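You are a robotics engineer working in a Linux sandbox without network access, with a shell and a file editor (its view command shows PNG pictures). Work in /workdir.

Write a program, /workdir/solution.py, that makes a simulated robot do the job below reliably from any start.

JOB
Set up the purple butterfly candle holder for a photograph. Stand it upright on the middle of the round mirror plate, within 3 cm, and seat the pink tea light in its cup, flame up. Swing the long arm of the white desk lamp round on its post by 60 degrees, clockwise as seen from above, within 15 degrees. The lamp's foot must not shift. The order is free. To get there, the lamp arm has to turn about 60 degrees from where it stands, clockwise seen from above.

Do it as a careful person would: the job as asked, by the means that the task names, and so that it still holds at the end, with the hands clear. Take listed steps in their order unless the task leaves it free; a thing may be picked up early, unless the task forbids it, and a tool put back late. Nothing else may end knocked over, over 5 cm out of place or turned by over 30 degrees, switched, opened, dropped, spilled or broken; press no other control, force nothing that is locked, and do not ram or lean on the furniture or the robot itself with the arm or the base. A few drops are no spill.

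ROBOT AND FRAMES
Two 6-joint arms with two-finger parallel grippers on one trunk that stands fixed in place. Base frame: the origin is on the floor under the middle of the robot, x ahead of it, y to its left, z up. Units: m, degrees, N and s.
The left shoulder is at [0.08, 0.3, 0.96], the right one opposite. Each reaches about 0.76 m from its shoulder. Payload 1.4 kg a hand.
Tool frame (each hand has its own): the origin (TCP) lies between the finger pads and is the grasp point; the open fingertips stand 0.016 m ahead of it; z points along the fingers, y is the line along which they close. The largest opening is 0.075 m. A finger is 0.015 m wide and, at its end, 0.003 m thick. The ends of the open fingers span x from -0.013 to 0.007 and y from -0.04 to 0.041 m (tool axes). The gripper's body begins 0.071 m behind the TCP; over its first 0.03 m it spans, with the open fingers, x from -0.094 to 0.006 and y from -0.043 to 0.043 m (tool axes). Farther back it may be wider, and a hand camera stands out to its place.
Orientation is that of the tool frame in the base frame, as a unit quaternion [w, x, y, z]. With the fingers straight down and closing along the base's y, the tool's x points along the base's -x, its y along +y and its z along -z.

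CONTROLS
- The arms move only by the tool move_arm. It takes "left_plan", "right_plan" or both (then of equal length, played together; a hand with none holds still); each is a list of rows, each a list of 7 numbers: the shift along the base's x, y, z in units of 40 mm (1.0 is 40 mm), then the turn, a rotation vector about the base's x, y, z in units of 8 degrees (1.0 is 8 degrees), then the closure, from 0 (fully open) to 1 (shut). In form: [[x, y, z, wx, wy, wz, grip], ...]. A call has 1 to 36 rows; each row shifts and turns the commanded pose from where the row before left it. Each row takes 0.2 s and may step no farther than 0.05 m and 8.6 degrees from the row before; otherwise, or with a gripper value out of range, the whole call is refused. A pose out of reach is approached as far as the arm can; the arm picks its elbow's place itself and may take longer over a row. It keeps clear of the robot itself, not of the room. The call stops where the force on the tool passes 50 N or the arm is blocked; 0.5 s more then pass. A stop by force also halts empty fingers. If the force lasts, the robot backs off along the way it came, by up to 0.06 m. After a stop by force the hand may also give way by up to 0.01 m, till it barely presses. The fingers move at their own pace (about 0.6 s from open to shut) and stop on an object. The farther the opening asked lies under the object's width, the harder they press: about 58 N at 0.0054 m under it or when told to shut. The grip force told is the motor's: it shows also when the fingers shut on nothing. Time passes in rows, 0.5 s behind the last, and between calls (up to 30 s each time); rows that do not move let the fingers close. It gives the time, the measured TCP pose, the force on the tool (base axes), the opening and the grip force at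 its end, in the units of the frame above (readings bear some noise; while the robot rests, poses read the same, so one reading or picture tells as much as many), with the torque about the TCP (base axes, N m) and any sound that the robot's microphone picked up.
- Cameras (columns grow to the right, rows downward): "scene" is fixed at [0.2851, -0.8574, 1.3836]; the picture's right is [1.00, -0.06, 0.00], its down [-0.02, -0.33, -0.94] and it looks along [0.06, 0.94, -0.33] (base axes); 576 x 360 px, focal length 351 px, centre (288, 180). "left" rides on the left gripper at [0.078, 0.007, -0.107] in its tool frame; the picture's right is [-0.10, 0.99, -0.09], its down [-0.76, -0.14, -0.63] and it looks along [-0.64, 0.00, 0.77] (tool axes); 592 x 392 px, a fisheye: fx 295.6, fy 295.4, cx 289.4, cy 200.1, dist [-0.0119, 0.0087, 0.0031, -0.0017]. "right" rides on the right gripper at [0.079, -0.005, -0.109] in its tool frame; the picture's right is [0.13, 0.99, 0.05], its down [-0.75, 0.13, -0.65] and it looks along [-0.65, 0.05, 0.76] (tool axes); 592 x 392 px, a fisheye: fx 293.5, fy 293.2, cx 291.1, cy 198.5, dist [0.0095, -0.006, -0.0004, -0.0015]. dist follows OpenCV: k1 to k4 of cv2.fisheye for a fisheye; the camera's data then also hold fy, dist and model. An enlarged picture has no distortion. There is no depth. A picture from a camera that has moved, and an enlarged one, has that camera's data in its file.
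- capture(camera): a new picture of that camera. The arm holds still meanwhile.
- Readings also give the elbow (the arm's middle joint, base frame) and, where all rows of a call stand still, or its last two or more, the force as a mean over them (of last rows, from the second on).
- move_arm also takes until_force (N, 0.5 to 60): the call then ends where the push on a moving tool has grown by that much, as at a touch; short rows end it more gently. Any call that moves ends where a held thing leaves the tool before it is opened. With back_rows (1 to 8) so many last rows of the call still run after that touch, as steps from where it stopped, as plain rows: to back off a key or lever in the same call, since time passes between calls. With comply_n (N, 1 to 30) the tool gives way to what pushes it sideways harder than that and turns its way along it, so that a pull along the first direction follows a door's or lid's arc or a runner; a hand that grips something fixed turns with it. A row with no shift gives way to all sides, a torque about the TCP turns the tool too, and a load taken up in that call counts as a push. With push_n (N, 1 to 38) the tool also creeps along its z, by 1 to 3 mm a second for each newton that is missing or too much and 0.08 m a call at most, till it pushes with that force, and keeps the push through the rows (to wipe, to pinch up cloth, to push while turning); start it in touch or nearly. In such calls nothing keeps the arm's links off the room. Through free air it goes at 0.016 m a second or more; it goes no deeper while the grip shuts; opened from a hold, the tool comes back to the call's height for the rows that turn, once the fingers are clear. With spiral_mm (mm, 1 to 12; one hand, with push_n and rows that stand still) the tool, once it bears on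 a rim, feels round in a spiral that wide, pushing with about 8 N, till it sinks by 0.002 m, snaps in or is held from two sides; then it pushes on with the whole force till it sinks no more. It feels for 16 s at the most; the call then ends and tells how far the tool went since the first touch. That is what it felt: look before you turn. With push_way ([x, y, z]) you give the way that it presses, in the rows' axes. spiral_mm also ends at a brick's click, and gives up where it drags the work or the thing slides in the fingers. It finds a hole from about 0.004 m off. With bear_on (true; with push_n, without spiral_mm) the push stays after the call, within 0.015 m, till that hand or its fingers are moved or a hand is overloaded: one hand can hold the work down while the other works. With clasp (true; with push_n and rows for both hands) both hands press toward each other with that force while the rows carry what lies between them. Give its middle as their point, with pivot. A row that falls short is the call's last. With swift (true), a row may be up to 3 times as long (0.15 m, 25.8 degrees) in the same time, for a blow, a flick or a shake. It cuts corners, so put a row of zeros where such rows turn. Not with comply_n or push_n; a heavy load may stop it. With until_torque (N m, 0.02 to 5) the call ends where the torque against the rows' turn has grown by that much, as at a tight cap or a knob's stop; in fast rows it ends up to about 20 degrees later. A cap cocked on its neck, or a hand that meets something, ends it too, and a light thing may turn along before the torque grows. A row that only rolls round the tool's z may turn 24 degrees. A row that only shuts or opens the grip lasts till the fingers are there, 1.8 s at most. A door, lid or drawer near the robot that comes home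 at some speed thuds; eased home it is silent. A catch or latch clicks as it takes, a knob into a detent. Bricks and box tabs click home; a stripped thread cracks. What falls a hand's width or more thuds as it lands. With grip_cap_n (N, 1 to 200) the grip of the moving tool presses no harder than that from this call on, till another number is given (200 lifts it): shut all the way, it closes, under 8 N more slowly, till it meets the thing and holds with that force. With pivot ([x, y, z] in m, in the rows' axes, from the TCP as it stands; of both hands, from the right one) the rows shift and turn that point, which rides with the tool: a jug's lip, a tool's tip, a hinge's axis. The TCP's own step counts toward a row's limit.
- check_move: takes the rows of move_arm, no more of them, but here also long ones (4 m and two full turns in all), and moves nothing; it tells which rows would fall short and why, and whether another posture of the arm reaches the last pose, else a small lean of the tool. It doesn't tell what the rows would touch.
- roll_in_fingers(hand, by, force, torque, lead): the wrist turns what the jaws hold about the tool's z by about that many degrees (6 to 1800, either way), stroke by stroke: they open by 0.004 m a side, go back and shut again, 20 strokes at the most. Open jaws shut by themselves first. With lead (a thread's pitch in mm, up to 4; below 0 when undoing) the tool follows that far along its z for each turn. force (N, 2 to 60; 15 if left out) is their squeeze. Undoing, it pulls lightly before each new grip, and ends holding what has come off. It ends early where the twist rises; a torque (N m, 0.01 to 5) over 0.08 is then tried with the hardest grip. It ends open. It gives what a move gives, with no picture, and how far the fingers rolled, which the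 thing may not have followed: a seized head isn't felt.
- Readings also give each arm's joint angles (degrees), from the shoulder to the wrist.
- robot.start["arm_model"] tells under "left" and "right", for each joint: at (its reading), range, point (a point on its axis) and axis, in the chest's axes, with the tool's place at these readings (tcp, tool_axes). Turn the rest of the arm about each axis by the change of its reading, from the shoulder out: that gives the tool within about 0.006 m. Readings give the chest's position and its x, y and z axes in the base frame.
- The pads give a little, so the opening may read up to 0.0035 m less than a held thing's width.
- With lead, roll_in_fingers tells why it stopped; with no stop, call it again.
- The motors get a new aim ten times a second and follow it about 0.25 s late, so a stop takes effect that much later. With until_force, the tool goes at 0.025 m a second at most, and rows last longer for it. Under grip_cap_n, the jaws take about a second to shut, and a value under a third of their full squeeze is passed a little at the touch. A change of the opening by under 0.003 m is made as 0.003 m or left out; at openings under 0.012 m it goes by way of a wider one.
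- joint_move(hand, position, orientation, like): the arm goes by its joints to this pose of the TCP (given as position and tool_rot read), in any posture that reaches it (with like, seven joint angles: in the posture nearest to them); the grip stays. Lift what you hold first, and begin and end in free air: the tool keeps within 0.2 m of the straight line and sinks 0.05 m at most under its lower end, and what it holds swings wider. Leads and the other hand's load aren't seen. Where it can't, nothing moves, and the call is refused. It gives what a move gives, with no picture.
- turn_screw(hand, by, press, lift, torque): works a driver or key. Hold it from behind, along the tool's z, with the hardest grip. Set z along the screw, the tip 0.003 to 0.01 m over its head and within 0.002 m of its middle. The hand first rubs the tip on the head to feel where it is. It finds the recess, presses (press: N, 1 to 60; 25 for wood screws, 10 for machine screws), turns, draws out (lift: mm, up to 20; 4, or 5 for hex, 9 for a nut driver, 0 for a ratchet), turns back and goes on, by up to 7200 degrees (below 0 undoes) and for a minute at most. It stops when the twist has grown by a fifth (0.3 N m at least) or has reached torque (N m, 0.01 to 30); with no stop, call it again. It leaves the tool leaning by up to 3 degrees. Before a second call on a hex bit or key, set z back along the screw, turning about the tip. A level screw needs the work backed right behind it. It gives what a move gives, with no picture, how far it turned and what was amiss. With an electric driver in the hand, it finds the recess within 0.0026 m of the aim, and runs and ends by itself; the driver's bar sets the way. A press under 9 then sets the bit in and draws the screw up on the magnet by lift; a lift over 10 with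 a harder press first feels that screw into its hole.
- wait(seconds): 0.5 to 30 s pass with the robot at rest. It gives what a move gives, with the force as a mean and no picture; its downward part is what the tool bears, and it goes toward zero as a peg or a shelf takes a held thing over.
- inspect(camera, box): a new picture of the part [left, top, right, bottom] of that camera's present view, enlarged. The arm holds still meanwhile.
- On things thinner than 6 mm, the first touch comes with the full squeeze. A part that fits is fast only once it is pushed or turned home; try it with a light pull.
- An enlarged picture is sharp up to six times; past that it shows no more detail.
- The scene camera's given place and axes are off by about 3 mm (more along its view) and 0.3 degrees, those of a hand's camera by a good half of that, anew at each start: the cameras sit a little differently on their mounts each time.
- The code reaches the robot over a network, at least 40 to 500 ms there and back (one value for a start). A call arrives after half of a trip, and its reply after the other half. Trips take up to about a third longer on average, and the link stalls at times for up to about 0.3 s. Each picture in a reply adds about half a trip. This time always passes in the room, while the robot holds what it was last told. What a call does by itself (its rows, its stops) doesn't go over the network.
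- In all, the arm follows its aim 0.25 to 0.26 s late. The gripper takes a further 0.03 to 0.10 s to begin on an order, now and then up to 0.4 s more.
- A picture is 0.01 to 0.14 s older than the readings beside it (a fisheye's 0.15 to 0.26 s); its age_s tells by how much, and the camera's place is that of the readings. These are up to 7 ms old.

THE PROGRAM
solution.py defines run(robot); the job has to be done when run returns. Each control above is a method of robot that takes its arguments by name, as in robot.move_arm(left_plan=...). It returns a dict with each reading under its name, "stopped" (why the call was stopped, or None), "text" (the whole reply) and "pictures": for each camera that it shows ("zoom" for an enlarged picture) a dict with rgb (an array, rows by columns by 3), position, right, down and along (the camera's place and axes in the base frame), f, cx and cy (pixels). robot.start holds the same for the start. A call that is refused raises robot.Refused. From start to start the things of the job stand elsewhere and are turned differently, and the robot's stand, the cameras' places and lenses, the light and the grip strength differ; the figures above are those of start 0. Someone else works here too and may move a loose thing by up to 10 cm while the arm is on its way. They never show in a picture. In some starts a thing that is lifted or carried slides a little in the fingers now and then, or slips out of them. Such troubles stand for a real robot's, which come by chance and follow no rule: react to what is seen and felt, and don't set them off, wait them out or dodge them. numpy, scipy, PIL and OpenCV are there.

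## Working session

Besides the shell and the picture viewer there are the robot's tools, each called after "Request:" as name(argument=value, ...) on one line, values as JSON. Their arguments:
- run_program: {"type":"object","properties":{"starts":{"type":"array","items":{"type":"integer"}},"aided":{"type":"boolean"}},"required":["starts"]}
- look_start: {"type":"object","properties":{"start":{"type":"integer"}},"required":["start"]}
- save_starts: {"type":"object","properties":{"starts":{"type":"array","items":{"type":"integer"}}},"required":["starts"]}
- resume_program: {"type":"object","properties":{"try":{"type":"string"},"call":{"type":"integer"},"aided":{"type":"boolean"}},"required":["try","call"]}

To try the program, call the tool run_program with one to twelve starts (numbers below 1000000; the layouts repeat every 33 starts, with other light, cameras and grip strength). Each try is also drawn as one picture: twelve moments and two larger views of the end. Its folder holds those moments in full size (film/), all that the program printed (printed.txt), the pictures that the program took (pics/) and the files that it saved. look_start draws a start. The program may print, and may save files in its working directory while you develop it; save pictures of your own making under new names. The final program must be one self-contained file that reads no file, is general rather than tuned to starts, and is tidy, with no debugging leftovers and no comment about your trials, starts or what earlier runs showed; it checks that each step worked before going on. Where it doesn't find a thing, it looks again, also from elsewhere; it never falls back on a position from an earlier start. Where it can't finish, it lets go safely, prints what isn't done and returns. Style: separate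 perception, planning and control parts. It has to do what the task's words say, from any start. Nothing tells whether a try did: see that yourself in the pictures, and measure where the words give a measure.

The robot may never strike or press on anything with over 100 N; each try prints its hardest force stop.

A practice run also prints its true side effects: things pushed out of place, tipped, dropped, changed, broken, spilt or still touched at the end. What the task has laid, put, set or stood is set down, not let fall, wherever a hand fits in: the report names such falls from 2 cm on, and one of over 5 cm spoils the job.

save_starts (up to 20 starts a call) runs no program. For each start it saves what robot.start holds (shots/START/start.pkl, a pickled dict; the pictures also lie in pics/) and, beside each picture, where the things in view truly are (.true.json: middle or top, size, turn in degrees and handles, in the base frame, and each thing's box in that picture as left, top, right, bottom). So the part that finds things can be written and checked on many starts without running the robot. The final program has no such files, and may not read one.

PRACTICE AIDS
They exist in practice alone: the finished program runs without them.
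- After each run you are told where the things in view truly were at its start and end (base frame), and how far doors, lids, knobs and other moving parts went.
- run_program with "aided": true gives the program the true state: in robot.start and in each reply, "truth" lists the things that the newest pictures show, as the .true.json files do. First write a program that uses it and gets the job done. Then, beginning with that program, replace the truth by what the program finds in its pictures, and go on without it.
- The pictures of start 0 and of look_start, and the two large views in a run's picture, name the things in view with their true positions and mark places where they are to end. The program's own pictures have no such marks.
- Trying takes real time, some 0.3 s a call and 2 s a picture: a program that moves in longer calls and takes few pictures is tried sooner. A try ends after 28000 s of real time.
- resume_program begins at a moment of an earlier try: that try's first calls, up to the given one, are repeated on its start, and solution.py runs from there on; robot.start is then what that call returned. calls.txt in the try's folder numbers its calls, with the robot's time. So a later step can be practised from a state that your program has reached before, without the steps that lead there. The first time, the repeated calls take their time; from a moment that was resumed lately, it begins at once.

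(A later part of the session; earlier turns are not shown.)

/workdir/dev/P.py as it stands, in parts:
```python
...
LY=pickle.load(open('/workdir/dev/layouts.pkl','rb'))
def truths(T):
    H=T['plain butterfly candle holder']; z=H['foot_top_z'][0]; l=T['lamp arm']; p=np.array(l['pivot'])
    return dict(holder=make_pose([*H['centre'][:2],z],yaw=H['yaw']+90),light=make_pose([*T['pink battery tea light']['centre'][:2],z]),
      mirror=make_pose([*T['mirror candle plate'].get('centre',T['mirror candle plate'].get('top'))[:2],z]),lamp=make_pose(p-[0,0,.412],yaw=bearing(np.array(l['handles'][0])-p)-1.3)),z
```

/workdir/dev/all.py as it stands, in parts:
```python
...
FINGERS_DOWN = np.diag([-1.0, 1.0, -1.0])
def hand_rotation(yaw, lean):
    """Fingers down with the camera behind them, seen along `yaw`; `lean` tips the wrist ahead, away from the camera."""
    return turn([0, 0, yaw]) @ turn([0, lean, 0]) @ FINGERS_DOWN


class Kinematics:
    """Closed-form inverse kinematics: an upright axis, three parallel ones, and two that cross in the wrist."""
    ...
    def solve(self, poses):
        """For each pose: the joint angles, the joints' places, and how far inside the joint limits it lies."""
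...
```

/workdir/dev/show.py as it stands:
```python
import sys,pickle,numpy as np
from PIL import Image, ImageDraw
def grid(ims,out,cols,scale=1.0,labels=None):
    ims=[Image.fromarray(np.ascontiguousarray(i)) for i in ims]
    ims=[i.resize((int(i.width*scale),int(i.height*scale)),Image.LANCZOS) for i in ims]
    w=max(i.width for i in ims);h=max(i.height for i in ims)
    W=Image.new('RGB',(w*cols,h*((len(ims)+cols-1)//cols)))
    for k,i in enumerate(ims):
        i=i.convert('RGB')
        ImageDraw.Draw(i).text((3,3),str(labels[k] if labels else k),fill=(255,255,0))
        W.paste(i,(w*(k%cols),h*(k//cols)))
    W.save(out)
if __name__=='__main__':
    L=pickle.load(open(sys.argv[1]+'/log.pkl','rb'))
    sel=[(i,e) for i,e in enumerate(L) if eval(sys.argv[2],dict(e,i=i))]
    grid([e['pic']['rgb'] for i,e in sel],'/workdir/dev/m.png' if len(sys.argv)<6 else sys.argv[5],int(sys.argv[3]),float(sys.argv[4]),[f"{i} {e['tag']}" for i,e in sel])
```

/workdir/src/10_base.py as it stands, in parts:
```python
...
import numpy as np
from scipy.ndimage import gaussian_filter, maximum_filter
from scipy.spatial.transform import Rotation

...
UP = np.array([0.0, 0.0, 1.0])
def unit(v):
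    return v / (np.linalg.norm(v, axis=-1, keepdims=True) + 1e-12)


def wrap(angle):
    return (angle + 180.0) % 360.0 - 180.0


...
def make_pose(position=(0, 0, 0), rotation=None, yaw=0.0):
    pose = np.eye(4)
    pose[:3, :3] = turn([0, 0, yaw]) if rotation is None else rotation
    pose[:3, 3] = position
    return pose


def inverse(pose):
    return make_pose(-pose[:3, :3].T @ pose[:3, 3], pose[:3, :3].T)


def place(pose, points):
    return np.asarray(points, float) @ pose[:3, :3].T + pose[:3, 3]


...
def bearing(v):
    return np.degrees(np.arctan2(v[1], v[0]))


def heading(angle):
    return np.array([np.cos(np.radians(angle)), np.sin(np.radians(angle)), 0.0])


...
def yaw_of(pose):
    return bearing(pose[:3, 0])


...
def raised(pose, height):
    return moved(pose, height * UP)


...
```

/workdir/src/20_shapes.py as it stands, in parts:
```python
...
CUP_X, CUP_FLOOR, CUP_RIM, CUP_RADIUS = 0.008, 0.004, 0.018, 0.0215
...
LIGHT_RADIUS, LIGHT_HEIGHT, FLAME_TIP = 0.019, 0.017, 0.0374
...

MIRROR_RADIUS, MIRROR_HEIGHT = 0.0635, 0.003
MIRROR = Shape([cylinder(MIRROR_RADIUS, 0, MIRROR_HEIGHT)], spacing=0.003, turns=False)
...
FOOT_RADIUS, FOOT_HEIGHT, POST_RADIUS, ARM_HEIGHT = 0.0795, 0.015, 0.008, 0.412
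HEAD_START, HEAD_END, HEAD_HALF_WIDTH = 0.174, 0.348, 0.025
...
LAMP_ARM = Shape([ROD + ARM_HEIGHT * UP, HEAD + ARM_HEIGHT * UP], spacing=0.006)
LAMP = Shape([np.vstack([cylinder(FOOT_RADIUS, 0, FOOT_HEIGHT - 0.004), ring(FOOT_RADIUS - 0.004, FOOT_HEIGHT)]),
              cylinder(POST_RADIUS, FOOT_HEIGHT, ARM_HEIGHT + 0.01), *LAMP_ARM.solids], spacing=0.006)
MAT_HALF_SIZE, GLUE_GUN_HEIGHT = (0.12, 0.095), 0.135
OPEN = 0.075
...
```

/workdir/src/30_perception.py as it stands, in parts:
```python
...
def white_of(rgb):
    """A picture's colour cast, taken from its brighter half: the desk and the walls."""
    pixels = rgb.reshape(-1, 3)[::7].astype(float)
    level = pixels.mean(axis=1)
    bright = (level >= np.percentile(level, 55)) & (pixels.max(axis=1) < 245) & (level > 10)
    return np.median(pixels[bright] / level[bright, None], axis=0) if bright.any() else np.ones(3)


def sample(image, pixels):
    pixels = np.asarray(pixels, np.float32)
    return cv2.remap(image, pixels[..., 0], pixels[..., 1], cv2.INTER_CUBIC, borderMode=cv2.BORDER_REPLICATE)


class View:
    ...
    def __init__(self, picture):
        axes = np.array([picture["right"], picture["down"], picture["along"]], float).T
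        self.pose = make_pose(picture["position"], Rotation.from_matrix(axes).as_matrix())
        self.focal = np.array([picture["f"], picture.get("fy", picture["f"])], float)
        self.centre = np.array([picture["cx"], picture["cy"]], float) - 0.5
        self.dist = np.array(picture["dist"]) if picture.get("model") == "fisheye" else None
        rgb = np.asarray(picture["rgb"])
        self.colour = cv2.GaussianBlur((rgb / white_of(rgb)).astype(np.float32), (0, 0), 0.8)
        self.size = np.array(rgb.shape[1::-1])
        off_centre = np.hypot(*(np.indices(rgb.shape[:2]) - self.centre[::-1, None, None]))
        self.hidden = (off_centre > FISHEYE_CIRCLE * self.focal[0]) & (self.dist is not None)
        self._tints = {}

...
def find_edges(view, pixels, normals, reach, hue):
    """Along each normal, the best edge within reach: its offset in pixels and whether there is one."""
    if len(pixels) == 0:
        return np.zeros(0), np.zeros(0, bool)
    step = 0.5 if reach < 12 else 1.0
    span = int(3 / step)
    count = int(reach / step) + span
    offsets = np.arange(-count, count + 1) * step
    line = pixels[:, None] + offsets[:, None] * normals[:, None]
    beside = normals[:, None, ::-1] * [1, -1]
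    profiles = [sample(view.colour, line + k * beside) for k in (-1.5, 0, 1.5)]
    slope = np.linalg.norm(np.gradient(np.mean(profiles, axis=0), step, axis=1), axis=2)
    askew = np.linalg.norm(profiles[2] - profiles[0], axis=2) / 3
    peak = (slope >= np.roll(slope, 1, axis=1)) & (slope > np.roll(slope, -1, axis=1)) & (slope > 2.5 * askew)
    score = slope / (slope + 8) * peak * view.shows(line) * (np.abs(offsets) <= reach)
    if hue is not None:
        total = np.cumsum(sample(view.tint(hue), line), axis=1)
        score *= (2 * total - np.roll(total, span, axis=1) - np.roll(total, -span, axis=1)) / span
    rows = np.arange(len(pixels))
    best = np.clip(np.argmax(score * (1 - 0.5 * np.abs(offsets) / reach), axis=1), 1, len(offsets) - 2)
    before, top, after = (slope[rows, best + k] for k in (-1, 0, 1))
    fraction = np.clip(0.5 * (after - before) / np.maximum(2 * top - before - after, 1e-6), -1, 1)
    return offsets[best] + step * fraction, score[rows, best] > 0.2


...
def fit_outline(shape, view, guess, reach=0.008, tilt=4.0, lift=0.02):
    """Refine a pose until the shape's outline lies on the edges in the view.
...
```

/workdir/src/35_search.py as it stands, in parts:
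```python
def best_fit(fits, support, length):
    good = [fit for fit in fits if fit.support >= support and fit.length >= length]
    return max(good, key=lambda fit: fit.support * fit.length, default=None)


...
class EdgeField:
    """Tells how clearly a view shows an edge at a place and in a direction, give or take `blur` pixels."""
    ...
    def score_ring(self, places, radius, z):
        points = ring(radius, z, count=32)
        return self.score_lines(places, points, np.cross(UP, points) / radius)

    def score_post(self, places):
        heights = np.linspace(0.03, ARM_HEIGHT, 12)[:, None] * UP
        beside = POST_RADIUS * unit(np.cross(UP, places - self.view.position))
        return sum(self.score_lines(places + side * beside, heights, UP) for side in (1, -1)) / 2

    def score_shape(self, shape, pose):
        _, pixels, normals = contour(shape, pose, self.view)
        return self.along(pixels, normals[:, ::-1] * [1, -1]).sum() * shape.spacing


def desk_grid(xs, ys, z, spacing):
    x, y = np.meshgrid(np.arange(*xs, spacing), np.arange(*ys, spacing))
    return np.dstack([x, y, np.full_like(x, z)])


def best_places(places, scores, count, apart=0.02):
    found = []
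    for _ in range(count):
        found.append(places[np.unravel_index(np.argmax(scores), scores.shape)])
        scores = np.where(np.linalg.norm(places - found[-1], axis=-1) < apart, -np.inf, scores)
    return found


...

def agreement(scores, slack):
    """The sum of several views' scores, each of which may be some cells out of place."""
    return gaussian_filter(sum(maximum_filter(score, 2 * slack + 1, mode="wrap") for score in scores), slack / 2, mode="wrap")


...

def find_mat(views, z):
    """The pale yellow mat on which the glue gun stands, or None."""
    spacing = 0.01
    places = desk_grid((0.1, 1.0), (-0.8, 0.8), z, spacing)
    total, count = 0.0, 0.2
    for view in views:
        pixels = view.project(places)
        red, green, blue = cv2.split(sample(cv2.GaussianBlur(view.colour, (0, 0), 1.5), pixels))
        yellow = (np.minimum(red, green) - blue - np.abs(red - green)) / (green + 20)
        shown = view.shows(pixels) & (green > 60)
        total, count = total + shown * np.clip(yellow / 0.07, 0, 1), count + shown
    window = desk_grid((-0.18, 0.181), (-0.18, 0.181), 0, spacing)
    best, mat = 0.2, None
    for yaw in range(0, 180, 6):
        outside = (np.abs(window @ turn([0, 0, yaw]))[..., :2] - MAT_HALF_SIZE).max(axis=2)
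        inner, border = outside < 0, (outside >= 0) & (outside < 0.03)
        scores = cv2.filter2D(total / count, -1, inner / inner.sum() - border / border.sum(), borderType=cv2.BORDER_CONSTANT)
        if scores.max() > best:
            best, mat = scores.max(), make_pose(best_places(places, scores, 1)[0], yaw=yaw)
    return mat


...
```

```bash
cd /workdir && python - <<'E'
s=open('src/30_perception.py').read()
s=s.replace("""        self.colour = cv2.GaussianBlur((rgb / white_of(rgb)).astype(np.float32), (0, 0), 0.8)
""","""        self.linear = cv2.GaussianBlur((rgb / white_of(rgb)).astype(np.float32) ** 2, (0, 0), 0.8)
        self.colour = np.sqrt(self.linear)
""")
s=s.replace("profiles = [sample(view.colour, line","profiles = [sample(view.linear, line")
s=s.replace("""    score = slope / (slope + 8) * peak""","""    faint = 16 * np.sqrt(np.abs(profiles[1]).mean(axis=2) + 100)
    score = slope / (slope + faint) * peak""")
open('src/30_perception.py','w').write(s)
s=open('src/20_shapes.py').read()
s=s.replace("= 0.0635, 0.003","= 0.0627, 0.003")
open('src/20_shapes.py','w').write(s)
s=open('src/35_search.py').read()
a=s.index("def agreement("); b=s.index("def find_mat(")
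s=s[:a]+'''def spot_lamp(view, z):
    """The likeliest pose of the lamp on the desk at height z: first its post and foot, then its arm."""
    field = EdgeField(view, 1.2)
    places = desk_grid((0.35, 1.15), (-0.85, 0.85), z, 0.006)
    scores = field.score_post(places) + field.score_ring(places, FOOT_RADIUS, FOOT_HEIGHT / 2)
    return arm_bearings(field, best_places(places, scores, 1)[0], 1)[0]


def arm_bearings(field, foot, count):
    """The likeliest poses of the lamp with its foot at this place."""
    poses = np.array([make_pose(foot, yaw=yaw) for yaw in range(0, 360, 3)])
    scores = np.array([field.score_shape(LAMP_ARM, pose) for pose in poses])
    return [make_pose(foot, yaw=bearing(way)) for way in best_places(poses[:, :3, 0], scores, count, apart=0.2)]


def measure_lamp(view, rough):
    """Measure the lamp in an enlarged view of all of it, trying it nearer and farther than the rough pose."""
    field = EdgeField(view, 2.0)
    away = unit((rough[:3, 3] - view.position) * [1, 1, 0])
    guesses = [guess for step in np.arange(-0.04, 0.041, 0.02) for guess in arm_bearings(field, rough[:3, 3] + step * away, 2)]
    return best_fit([fit_outline(LAMP, view, guess, tilt=0.1, lift=0.002) for guess in guesses], 0.6, 0.9)


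def track_lamp(view, guess):
    """Measure the lamp in a view from before its head."""
    aside = [(0, 0, 0)] + [(0, y, z) for y, z in itertools.product((-0.02, 0.02), (-0.012, 0.012))]
    guesses = [guess @ make_pose(shift, yaw=yaw) for shift in aside for yaw in (-3, 0, 3)]
    return best_fit([fit_outline(LAMP, view, guess, 0.012, tilt=0.3) for guess in guesses], 0.55, 0.45)


'''+s[b:]
open('src/35_search.py','w').write(s)
s=open('src/10_base.py').read()
s=s.replace("from scipy.ndimage import gaussian_filter, maximum_filter\n","")
open('src/10_base.py','w').write(s)
E
cat > src/55_plan.py <<'E'
def hand_pose(point, yaw, lean, tool_point=(0, 0, 0)):
    """The pose at which a point of the tool lies on a point of the room."""
    return make_pose(point, hand_rotation(yaw, lean)) @ make_pose(np.negative(tool_point))


@dataclass
class Obstacle:
    """A box in a pose's frame. A soft one only may hold something, and is entered where there is no other way."""
    pose: np.ndarray
    low: tuple
    high: tuple
    soft: bool = False

    def distance(self, points):
        local = place(inverse(self.pose), points)
        beyond = np.maximum(self.low - local, local - self.high)
        return np.linalg.norm(np.maximum(beyond, 0), axis=-1) + np.minimum(beyond.max(axis=-1), 0)


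# Each thing's room, as boxes in its own frame.
BOUNDS = {
    "platform": [((-0.2, -0.43, -0.163), (0.165, 0.43, -0.097))],
    "holder": [((-0.04, -0.04, 0), (0.04, 0.04, CUP_RIM)), ((-0.033, -0.063, 0), (-0.003, 0.063, 0.107))],
    "light": [((-0.017, -0.017, 0), (0.017, 0.017, FLAME_TIP))],
    "lamp": [((0, -0.03, ARM_HEIGHT - 0.02), (HEAD_END, 0.03, ARM_HEIGHT + 0.02))],
    "mat": [((*np.negative(MAT_HALF_SIZE), 0), (*MAT_HALF_SIZE, GLUE_GUN_HEIGHT))],
}

# Balls (x, y, z, radius) that cover a hand, in its tool frame.
HAND_BALLS = np.array(
    [(x, side * y, z, radius) for side in (1, -1) for x, y, z, radius in (
        (0, 0.031, 0.01, 0.007), (-0.01, 0.031, -0.01, 0.014), (-0.016, 0.032, -0.04, 0.022),
        (-0.05, 0.034, -0.055, 0.02), (-0.08, 0.036, -0.07, 0.018), (-0.016, 0.034, -0.08, 0.022))]
    + [(-0.044, 0, -0.11, 0.04), (-0.044, 0, -0.16, 0.036), (0.087, 0, -0.118, 0.019), (0.04, 0, -0.125, 0.012)])
HOLDER_BALLS = np.array([(0, 0, 0.02, 0.042), (-0.012, 0.04, 0.08, 0.03), (-0.012, -0.04, 0.08, 0.03)])

MARGIN = 0.03
IMPOSSIBLE = 1000.0


def body_balls(poses, joints):
    """Centres and radii of balls that cover the hand and the forearm, for each pose."""
    _, elbow, knuckle, wrist = np.moveaxis(joints, 1, 0)
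    motor = wrist + 0.045 * unit(np.cross(wrist - knuckle, np.cross(UP, wrist - joints[:, 0])))
    links = [motor, wrist] + [knuckle + part * (elbow - knuckle) for part in np.linspace(0, 1, 5)]
    hand = np.einsum("nij,kj->nki", poses[:, :3, :3], HAND_BALLS[:, :3]) + poses[:, None, :3, 3]
    return np.concatenate([hand, np.stack(links, axis=1)], axis=1), np.r_[HAND_BALLS[:, 3], np.full(len(links), 0.042)]


class Space:
    """Judges poses and ways of one arm among the things and the other arm. `load` is balls in its tool frame."""

    def __init__(self, kinematics, things, other_arm=None, load=np.zeros((0, 4))):
        self.kinematics, self.other_arm, self.load = kinematics, other_arm, load
        self.obstacles = [Obstacle(pose, *bounds, soft=name == "mat")
                          for name, pose in things.items() for bounds in BOUNDS.get(name, [])]

    def cost(self, poses):
        """For each pose: 0 with room all round, growing as that gets tight, IMPOSSIBLE where there is none."""
        poses = np.asarray(poses)
        _, joints, slack = self.kinematics.solve(poses)
        centres, radii = body_balls(poses, joints)
        load = np.einsum("nij,kj->nki", poses[:, :3, :3], self.load[:, :3]) + poses[:, None, :3, 3]
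        centres, radii = np.concatenate([centres, load], axis=1), np.r_[radii, self.load[:, 3]]
        gaps = [((obstacle.distance(centres) - radii).min(axis=1), obstacle.soft) for obstacle in self.obstacles]
        if self.other_arm:
            apart = cdist(centres.reshape(-1, 3), self.other_arm[0][0]) - self.other_arm[1]
            gaps.append(((apart.min(axis=1).reshape(len(poses), -1) - radii).min(axis=1), False))
        cost = np.clip(1 - slack / 12, 0, None) ** 2 + IMPOSSIBLE * (slack < 3)
        for gap, soft in gaps:
            cost += 2 * np.clip(1 - gap / MARGIN, 0, None) ** 2 + (0 if soft else IMPOSSIBLE * (gap < 0))
        return cost

    def _coordinates(self, pose):
        yaw, sway, lean = Rotation.from_matrix(pose[:3, :3] @ FINGERS_DOWN).as_euler("ZXY", degrees=True)
        outward = bearing(pose[:3, 3] - self.kinematics.base)
        return np.r_[pose[:3, 3], outward + wrap(yaw - outward), sway, lean]

    @staticmethod
    def _poses(coordinates):
        poses = np.tile(np.eye(4), (len(coordinates), 1, 1))
        poses[:, :3, :3] = Rotation.from_euler("ZXY", coordinates[:, 3:], degrees=True).as_matrix() @ FINGERS_DOWN
        poses[:, :3, 3] = coordinates[:, :3]
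        return poses

    def route(self, start, goal, level=False):
        """Poses on a free way from start to goal, or None: the straight way, bent as little as will do."""
        ends = np.array([self._coordinates(start), self._coordinates(goal)])
        count = int(np.clip(max(distance(start, goal) / 0.02, np.abs(ends[1] - ends[0])[3:].max() / 6), 4, 30))
        along = np.linspace(0, 1, count + 1)[1:, None]
        straight = ends[0] + along * (ends[1] - ends[0])
        bumps = np.hstack([np.interp(along, [0, 0.2, 0.8, 1], peak) for peak in ([0, 1, 0, 0], [0, 0, 1, 0])])
        freedom = np.array([0.06, 0.06, 0, 30, 0, 0] if level else [0.06, 0.06, 0.05, 30, 0, 15])

        def ways(bends):
            coordinates = straight + bumps @ (bends * freedom)
            coordinates[..., 2] = np.maximum(coordinates[..., 2], ends[:, 2].min())
            return self._poses(coordinates.reshape(-1, 6))

        unavoidable = self.cost([start, goal]).max()
        bend, random = np.zeros((2, 6)), np.random.default_rng(0)
        for spread in (1.2, 1.0, 0.7, 0.5, 0.3, 0.2):
            if not bend.any() and self.cost(ways(bend)).max() <= min(unavoidable, 2) + 0.2:
                break
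            bends = bend + spread * random.normal(size=(60, 2, 6)) * np.linspace(0, 1, 60)[:, None, None] ** 0.5
            costs = self.cost(ways(bends)).reshape(len(bends), -1)
            bend = bends[np.argmin(costs.max(axis=1) + costs.mean(axis=1) + 0.05 * (bends ** 2).sum(axis=(1, 2)))]
        way = ways(bend)
        return list(way) if self.cost(way).max() < max(IMPOSSIBLE, unavoidable + 0.2) else None


@dataclass
class Grip:
    """How a thing is taken: by the two sides of a round wall, from above."""
    point: tuple     # in the thing's frame; the pads' PINCH comes to lie on it
    width: float
    clearance: float  # raised by this much, the fingertips are just above the wall


PINCH = (-0.002, 0, 0.009)
GRIPS = {"holder": Grip((CUP_X, 0, 0.0125), 2 * CUP_RADIUS, 0.022), "light": Grip((0, 0, 0.014), 2 * LIGHT_RADIUS, 0.022)}
CARRY_HEIGHT = 0.03
HOVER_HEIGHT = 0.13
AT_THE_CUP = (0, -15, 15, -30, 30)  # yaws, from the holder's own, at which the fingers pass its wings


def hover_above(point, yaw):
    """A pose above the holder's wings from which the camera shows what lies at the point."""
    return hand_pose(point + HOVER_HEIGHT * UP - 0.015 * heading(yaw), yaw, 0, PINCH)


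@dataclass
class Transfer:
    cost: float
    arm: str
    lean: float
    pick_yaw: float
    put_yaw: float


def plan_transfer(spaces, pick, pick_yaws, put, put_yaws):
    """Choose the arm and the hand's attitudes for taking a thing from one point to another.

    The yaws map each candidate to how unwelcome it is.
    """
    def best(space, point, yaws, lean):
        poses = [pose for yaw in yaws for pose in (hand_pose(point, yaw, lean, PINCH), hover_above(point, yaw),
                                                   hand_pose(point + CARRY_HEIGHT * UP, yaw, lean, PINCH))]
        costs = space.cost(poses).reshape(len(yaws), -1).max(axis=1) + list(yaws.values())
        return costs.min(), list(yaws)[costs.argmin()]

    options = []
    for (arm, space), lean in itertools.product(spaces.items(), (12, 5, -2, -8)):
        (pick_cost, pick_yaw), (put_cost, put_yaw) = best(space, pick, pick_yaws, lean), best(space, put, put_yaws, lean)
        stretch = sum(np.linalg.norm(point - space.kinematics.base) for point in (pick, put))
        options.append(Transfer(pick_cost + put_cost + stretch + ((12 - lean) / 15) ** 2, arm, lean, pick_yaw, put_yaw))
    return min(options, key=lambda option: option.cost)


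FORK = (-0.016, 0, -0.006)  # the tool's point that lies in the lamp's head when the open fingers straddle its end
FORK_RADIUS = HEAD_END - 0.022
FORK_PLAY = np.degrees((OPEN / 2 - HEAD_HALF_WIDTH) / FORK_RADIUS)


@dataclass
class Sweep:
    """How an arm's open fingers stand to the lamp's head, and how far they can take it round."""
    arm: str
    base: np.ndarray
    lean: float
    give: float  # how far the hand may turn from the head's line toward the arm's own
    angle: float = 0.0

    def fork(self, lamp, angle=0.0, back=0.0):
        lamp = lamp @ make_pose(yaw=angle)
        point, inward = place(lamp, [FORK_RADIUS, 0, ARM_HEIGHT]), yaw_of(lamp) + 180
        yaw = inward + np.clip(wrap(bearing(point - self.base) - inward) / 3, -self.give, self.give)
        return hand_pose(point + back * lamp[:3, 0], yaw, self.lean, FORK)

    def lookout(self, lamp, angle=0.0):
        return raised(replace(self, lean=-78).fork(lamp, angle, 0.11), -0.03)


def plan_sweep(spaces, lamp, angle):
    """Choose the arm and attitude that take the lamp's arm farthest toward this angle."""
    steps = np.linspace(0, angle, int(abs(angle) / 2) + 2)
    options = []
    for (arm, space), lean, give in itertools.product(spaces.items(), (-90, -105, -75, -120), (0, 15)):
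        sweep = Sweep(arm, space.kinematics.base, lean, give)
        poses = [pose for step in steps for pose in (sweep.fork(lamp, step), sweep.fork(lamp, step, 0.06), sweep.lookout(lamp, step))]
        costs = np.maximum.accumulate(space.cost(poses).reshape(len(steps), -1).max(axis=1))
        reached = steps[costs < 0.2]
        if len(reached) > 1:
            options.append((abs(reached[-1]) - abs(lean + 90) / 4 - give / 5, replace(sweep, angle=reached[-1])))
    return max(options, key=lambda option: option[0], default=(0, None))[1]


E
sed -i 's/^from scipy.spatial.transform/from scipy.spatial.distance import cdist\nfrom scipy.spatial.transform/' src/10_base.py
cd dev && cat > t14.py <<'E'
from P import *
for s in range(33):
    st=pickle.load(open(f'/workdir/shots/{s}/start.pkl','rb')); T,z=truths(LY[s]); ch=make_pose(st['chest position'])
    K={h:Kinematics(st['arm_model'][h],ch) for h in('left','right')}
    sp={h:Space(K[h],{'platform':ch}) for h in K}; lamp=T['lamp']; rem=-62; o=[]
    for k in range(4):
        sw=plan_sweep(sp,lamp,rem)
        if sw is None: o.append('NONE'); break
        o.append('%s %d %d %.0f'%(sw.arm[0],sw.lean,sw.give,sw.angle)); lamp=lamp@make_pose(yaw=sw.angle); rem-=sw.angle
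        if abs(rem)<1: break
    W={'platform':ch,'lamp':lamp}
    if 'silicone glue mat' in LY[s]: m=LY[s]['silicone glue mat']; W['mat']=make_pose(m['centre'],yaw=m['yaw'])
    y=yaw_of(T['holder'])
    a=plan_transfer({h:Space(K[h],dict(W,light=T['light'])) for h in K},place(T['holder'],GRIPS['holder'].point),{y+d:(d/30)**2 for d in AT_THE_CUP},T['mirror'][:3,3]+[0,0,.015],{d:(d/40)**2 for d in range(-60,61,15)})
    y=a.put_yaw-(a.pick_yaw-y)
    b=plan_transfer({h:Space(K[h],W) for h in K},place(T['light'],GRIPS['light'].point),{d:(d/120)**2 for d in range(-180,180,15)},T['mirror'][:3,3]+[0,0,.025],{y+d:(d/30)**2 for d in AT_THE_CUP})
    print(s,o,*['| %.1f %s %d %.0f %.0f'%(t.cost,t.arm[0],t.lean,t.pick_yaw,t.put_yaw) for t in(a,b)])
E
python t14.py
```

```text
0 ['r -90 15 -41', 'l -90 0 -21'] | 0.8 l 12 -2 0 | 0.6 l 12 0 0
1 ['r -90 15 -48', 'l -90 0 -14'] | 1.3 r 12 14 -15 | 2.4 l 12 -120 -15
2 ['r -105 15 -45', 'l -90 0 -17'] | 1016.0 r 12 -9 -60 | 1.2 l 12 -75 -60
3 ['NONE'] | 0.9 l 12 32 0 | 0.7 l 12 -15 0
4 ['r -90 15 -46', 'l -90 0 -16'] | 1.0 r 12 11 0 | 1.1 l 12 30 0
5 ['r -90 15 -45', 'l -90 0 -17'] | 0.8 r 12 15 0 | 1.1 l 12 60 0
6 ['r -90 15 -46', 'l -90 0 -16'] | 0.8 r 12 3 0 | 1.2 l 12 -75 0
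7 ['r -90 15 -52', 'l -90 0 -10'] | 0.8 r 12 2 0 | 1.0 l 12 -45 0
8 ['r -90 15 -45', 'l -90 0 -17'] | 0.8 r 12 3 0 | 0.9 l 12 60 0
9 ['r -90 15 -48', 'l -90 0 -14'] | 0.7 r 12 -6 0 | 1.0 l 12 -45 0
10 ['r -90 15 -48', 'l -90 0 -14'] | 0.7 r 12 -14 0 | 1.1 l 12 75 0
11 ['r -90 15 -54', 'l -90 0 -8'] | 0.8 r 12 15 0 | 0.7 l 12 0 0
12 ['r -90 15 -43', 'l -90 0 -19'] | 0.8 r 12 -10 0 | 0.7 l 12 0 0
13 ['r -105 15 -48', 'l -90 0 -14'] | 1002.7 r 5 40 0 | 0.7 l 12 15 -15
14 ['r -90 15 -46', 'l -90 0 -16'] | 0.7 r 12 -16 0 | 0.7 l 12 0 0
15 ['r -90 15 -48', 'l -90 0 -14'] | 0.8 r 12 6 0 | 1.8 l 12 -105 0
16 ['r -90 15 -50', 'l -90 0 -12'] | 0.8 r 12 11 0 | 1.1 l 12 75 0
17 ['r -90 15 -48', 'l -90 0 -14'] | 0.8 r 12 11 0 | 0.8 l 12 0 0
18 ['r -90 15 -46', 'l -90 0 -16'] | 1.4 r 5 7 0 | 1002.1 l 12 0 15
19 ['r -90 15 -46', 'l -90 0 -16'] | 1.0 r 12 -15 0 | 1.2 l 12 -75 0
20 ['r -90 15 -48', 'l -90 0 -14'] | 0.7 r 12 -11 0 | 0.8 l 12 30 0
21 ['r -90 15 -48', 'l -90 0 -14'] | 0.9 r 12 -14 -15 | 1.0 l 12 45 -15
22 ['r -90 15 -50', 'l -90 0 -12'] | 0.8 r 12 -8 0 | 1.2 l 12 -75 0
23 ['r -90 15 -48', 'l -90 0 -14'] | 0.8 r 12 13 0 | 0.8 l 12 45 0
24 ['r -90 15 -43', 'l -90 0 -19'] | 0.8 l 12 21 0 | 0.7 l 12 45 0
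25 ['r -90 15 -52', 'l -90 0 -10'] | 0.7 r 12 -6 0 | 0.8 r 12 0 0
26 ['r -90 15 -45', 'l -90 0 -17'] | 0.8 r 12 20 0 | 0.8 l 12 0 0
27 ['r -90 15 -52', 'l -90 0 -10'] | 0.7 r 12 -13 0 | 1.7 l 12 -90 0
28 ['r -105 15 -45', 'l -90 0 -17'] | 0.9 r 12 -7 0 | 1.1 l 12 60 0
29 ['r -90 15 -48', 'l -90 0 -14'] | 2.3 r 5 -19 -30 | 0.7 l 12 0 -30
30 ['r -90 15 -45', 'l -90 0 -17'] | 1005.1 r 12 11 -60 | 0.7 l 12 0 -60
31 ['r -90 15 -52', 'l -90 0 -10'] | 0.7 r 12 -6 0 | 2.9 l 12 -90 0
32 ['r -90 15 -48', 'l -90 0 -14'] | 0.7 r 12 -12 0 | 2.6 l 12 -105 0
```

```bash
cd /workdir/dev && cat > t15.py <<'E'
from P import *
def why(k,W,p):
    a,j,sl=k.solve([p]); c,r=body_balls(np.array([p]),j)
    return '%s span%4.0f '%(a[0].round().astype(int),1000*(k.lengths[1]+k.lengths[2]-np.linalg.norm(j[0,2]-j[0,0])))+' '.join('%s %.0f'%(n,1000*(Obstacle(q,*b).distance(c)-r).min()) for n,q in W.items() for b in BOUNDS[n] if (Obstacle(q,*b).distance(c)-r).min()<.03)
if __name__=='__main__':
  for s in (2,13,30,18,3):
    st=pickle.load(open(f'/workdir/shots/{s}/start.pkl','rb')); T,z=truths(LY[s]); ch=make_pose(st['chest position'])
    K={h:Kinematics(st['arm_model'][h],ch) for h in('left','right')}
    if s==2: print(K['left'].limits,K['left'].lengths,K['left'].wrist,K['left'].base)
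    print(s,{n:(p[:2,3].tolist(),round(yaw_of(p))) for n,p in T.items()})
    W={'platform':ch,'lamp':T['lamp']@make_pose(yaw=-60)}
    if s==3:
        for h in K:
          for lean in(-90,-120):
            sw=Sweep(h,K[h].base,lean,15)
            for p in(sw.fork(T['lamp']),sw.fork(T['lamp'],0,.06),sw.lookout(T['lamp'])): print('  ',h,lean,why(K[h],{},p))
        continue
    h='left' if s==18 else 'right'; n='light' if s==18 else 'holder'
    if n=='holder': W['light']=T['light']
    for pt,y in((place(T[n],GRIPS[n].point),yaw_of(T[n])),(T['mirror'][:3,3]+[0,0,.015],0)):
        for p in(hand_pose(pt,y,12,PINCH),hand_pose(pt,y,-8,PINCH),hand_pose(pt+[0,0,.03],y,-8,PINCH),hover_above(pt,y)): print('  ',why(K[h],W,p))
E
python t15.py
```

```text
[[-148.  -88.    2.  -88.    2. -118.]
 [ 173.  118.  175.   88.  178.  118.]] [0.02  0.264 0.252 0.074] [-0.044  0.    -0.166] [0.06 0.3  0.96]
2 {'holder': ([0.356, -0.243], -9), 'light': ([0.437, 0.251], 0), 'mirror': ([0.388, 0.13], 0), 'lamp': ([0.944, -0.01], -152)}
   [ 7 41 99 52 87 15] span 135 
   [  9  25 122  25  93  18] span 213 
   [  9  21 120  32  93  18] span 205 
   [  9  15 103  62  90  18] span 147 
   [47 85 14 90 81 46] span -68 
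   [51 82 14 79 96 51] span -13 
   [51 79 14 82 96 51] span -18 
   [50 70 14 96 90 50] span -56 
13 {'holder': ([0.508, -0.21], 25), 'light': ([0.317, 0.308], 0), 'mirror': ([0.293, 0.062], 0), 'lamp': ([0.92, 0.069], -141)}
   [ 14  84  14  94  92 -11] span -22 
   [ 12  54  69  49  88 -13] span  59 
   [ 12  52  66  54  88 -13] span  53 
   [ 12  59  30  91  90 -13] span   5 
   [49 59 62 66 81 49] span  46 
   [55 45 85 46 97 55] span  95 platform 20
   [55 43 82 51 97 55] span  89 
   [54 41 62 77 90 54] span  45 
30 {'holder': ([0.41, -0.247], 11), 'light': ([0.317, 0.243], 0), 'mirror': ([0.382, 0.08], 0), 'lamp': ([0.907, -0.015], -152)}
   [ 9 51 77 63 90 -2] span  78 
   [  9  33 106  33  90  -2] span 159 
   [  9  29 104  39  90  -2] span 152 
   [ 9 27 85 69 90 -2] span  96 
   [44 84 14 91 82 43] span -30 
   [48 62 51 61 96 48] span  27 
   [48 61 47 66 96 48] span  22 
   [47 68 14 99 90 47] span -20 
18 {'holder': ([0.494, -0.238], 7), 'light': ([0.419, 0.232], 0), 'mirror': ([0.396, -0.026], 0), 'lamp': ([0.931, -0.04], -151)}
   [ 9 53 77 62 88  9] span  77 
   [ 10  35 106  32  91  10] span 158 
   [ 10  31 104  37  91  10] span 151 
   [10 28 85 67 90 10] span  98 
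   [38 85 14 91 83 38] span  -5 
   [43 55 69 51 95 42] span  58 
   [43 52 66 56 95 42] span  53 
   [42 57 36 87 90 42] span  10 
3 {'holder': ([0.46, 0.102], 32), 'light': ([0.212, 0.389], 0), 'mirror': ([0.29, 0.302], 0), 'lamp': ([0.722, 0.602], -106)}
   left -90 [ 17  40  55  -5 166   0] span  34 
   left -90 [ 24  41  53  -4 173   0] span  30 
   left -90 [ 28  57  14  95 168  76] span -65 
   left -120 [ 16  56  61 -93 147 -62] span  44 
   left -120 [  23   61   52 -100  149  -74] span  29 
   left -120 [ 28  57  14  95 168  76] span -65 
   right -90 [41 67 14  9 67  0] span-109 
   right -90 [38 65 14 11 64  0] span -64 
   right -90 [36 62 14 28 62 -6] span -46 
   right -120 [ 42  79  14 -35  70  12] span -91 
   right -120 [ 39  78  14 -34  68  14] span -42 
   right -120 [36 62 14 28 62 -6] span -46 
```

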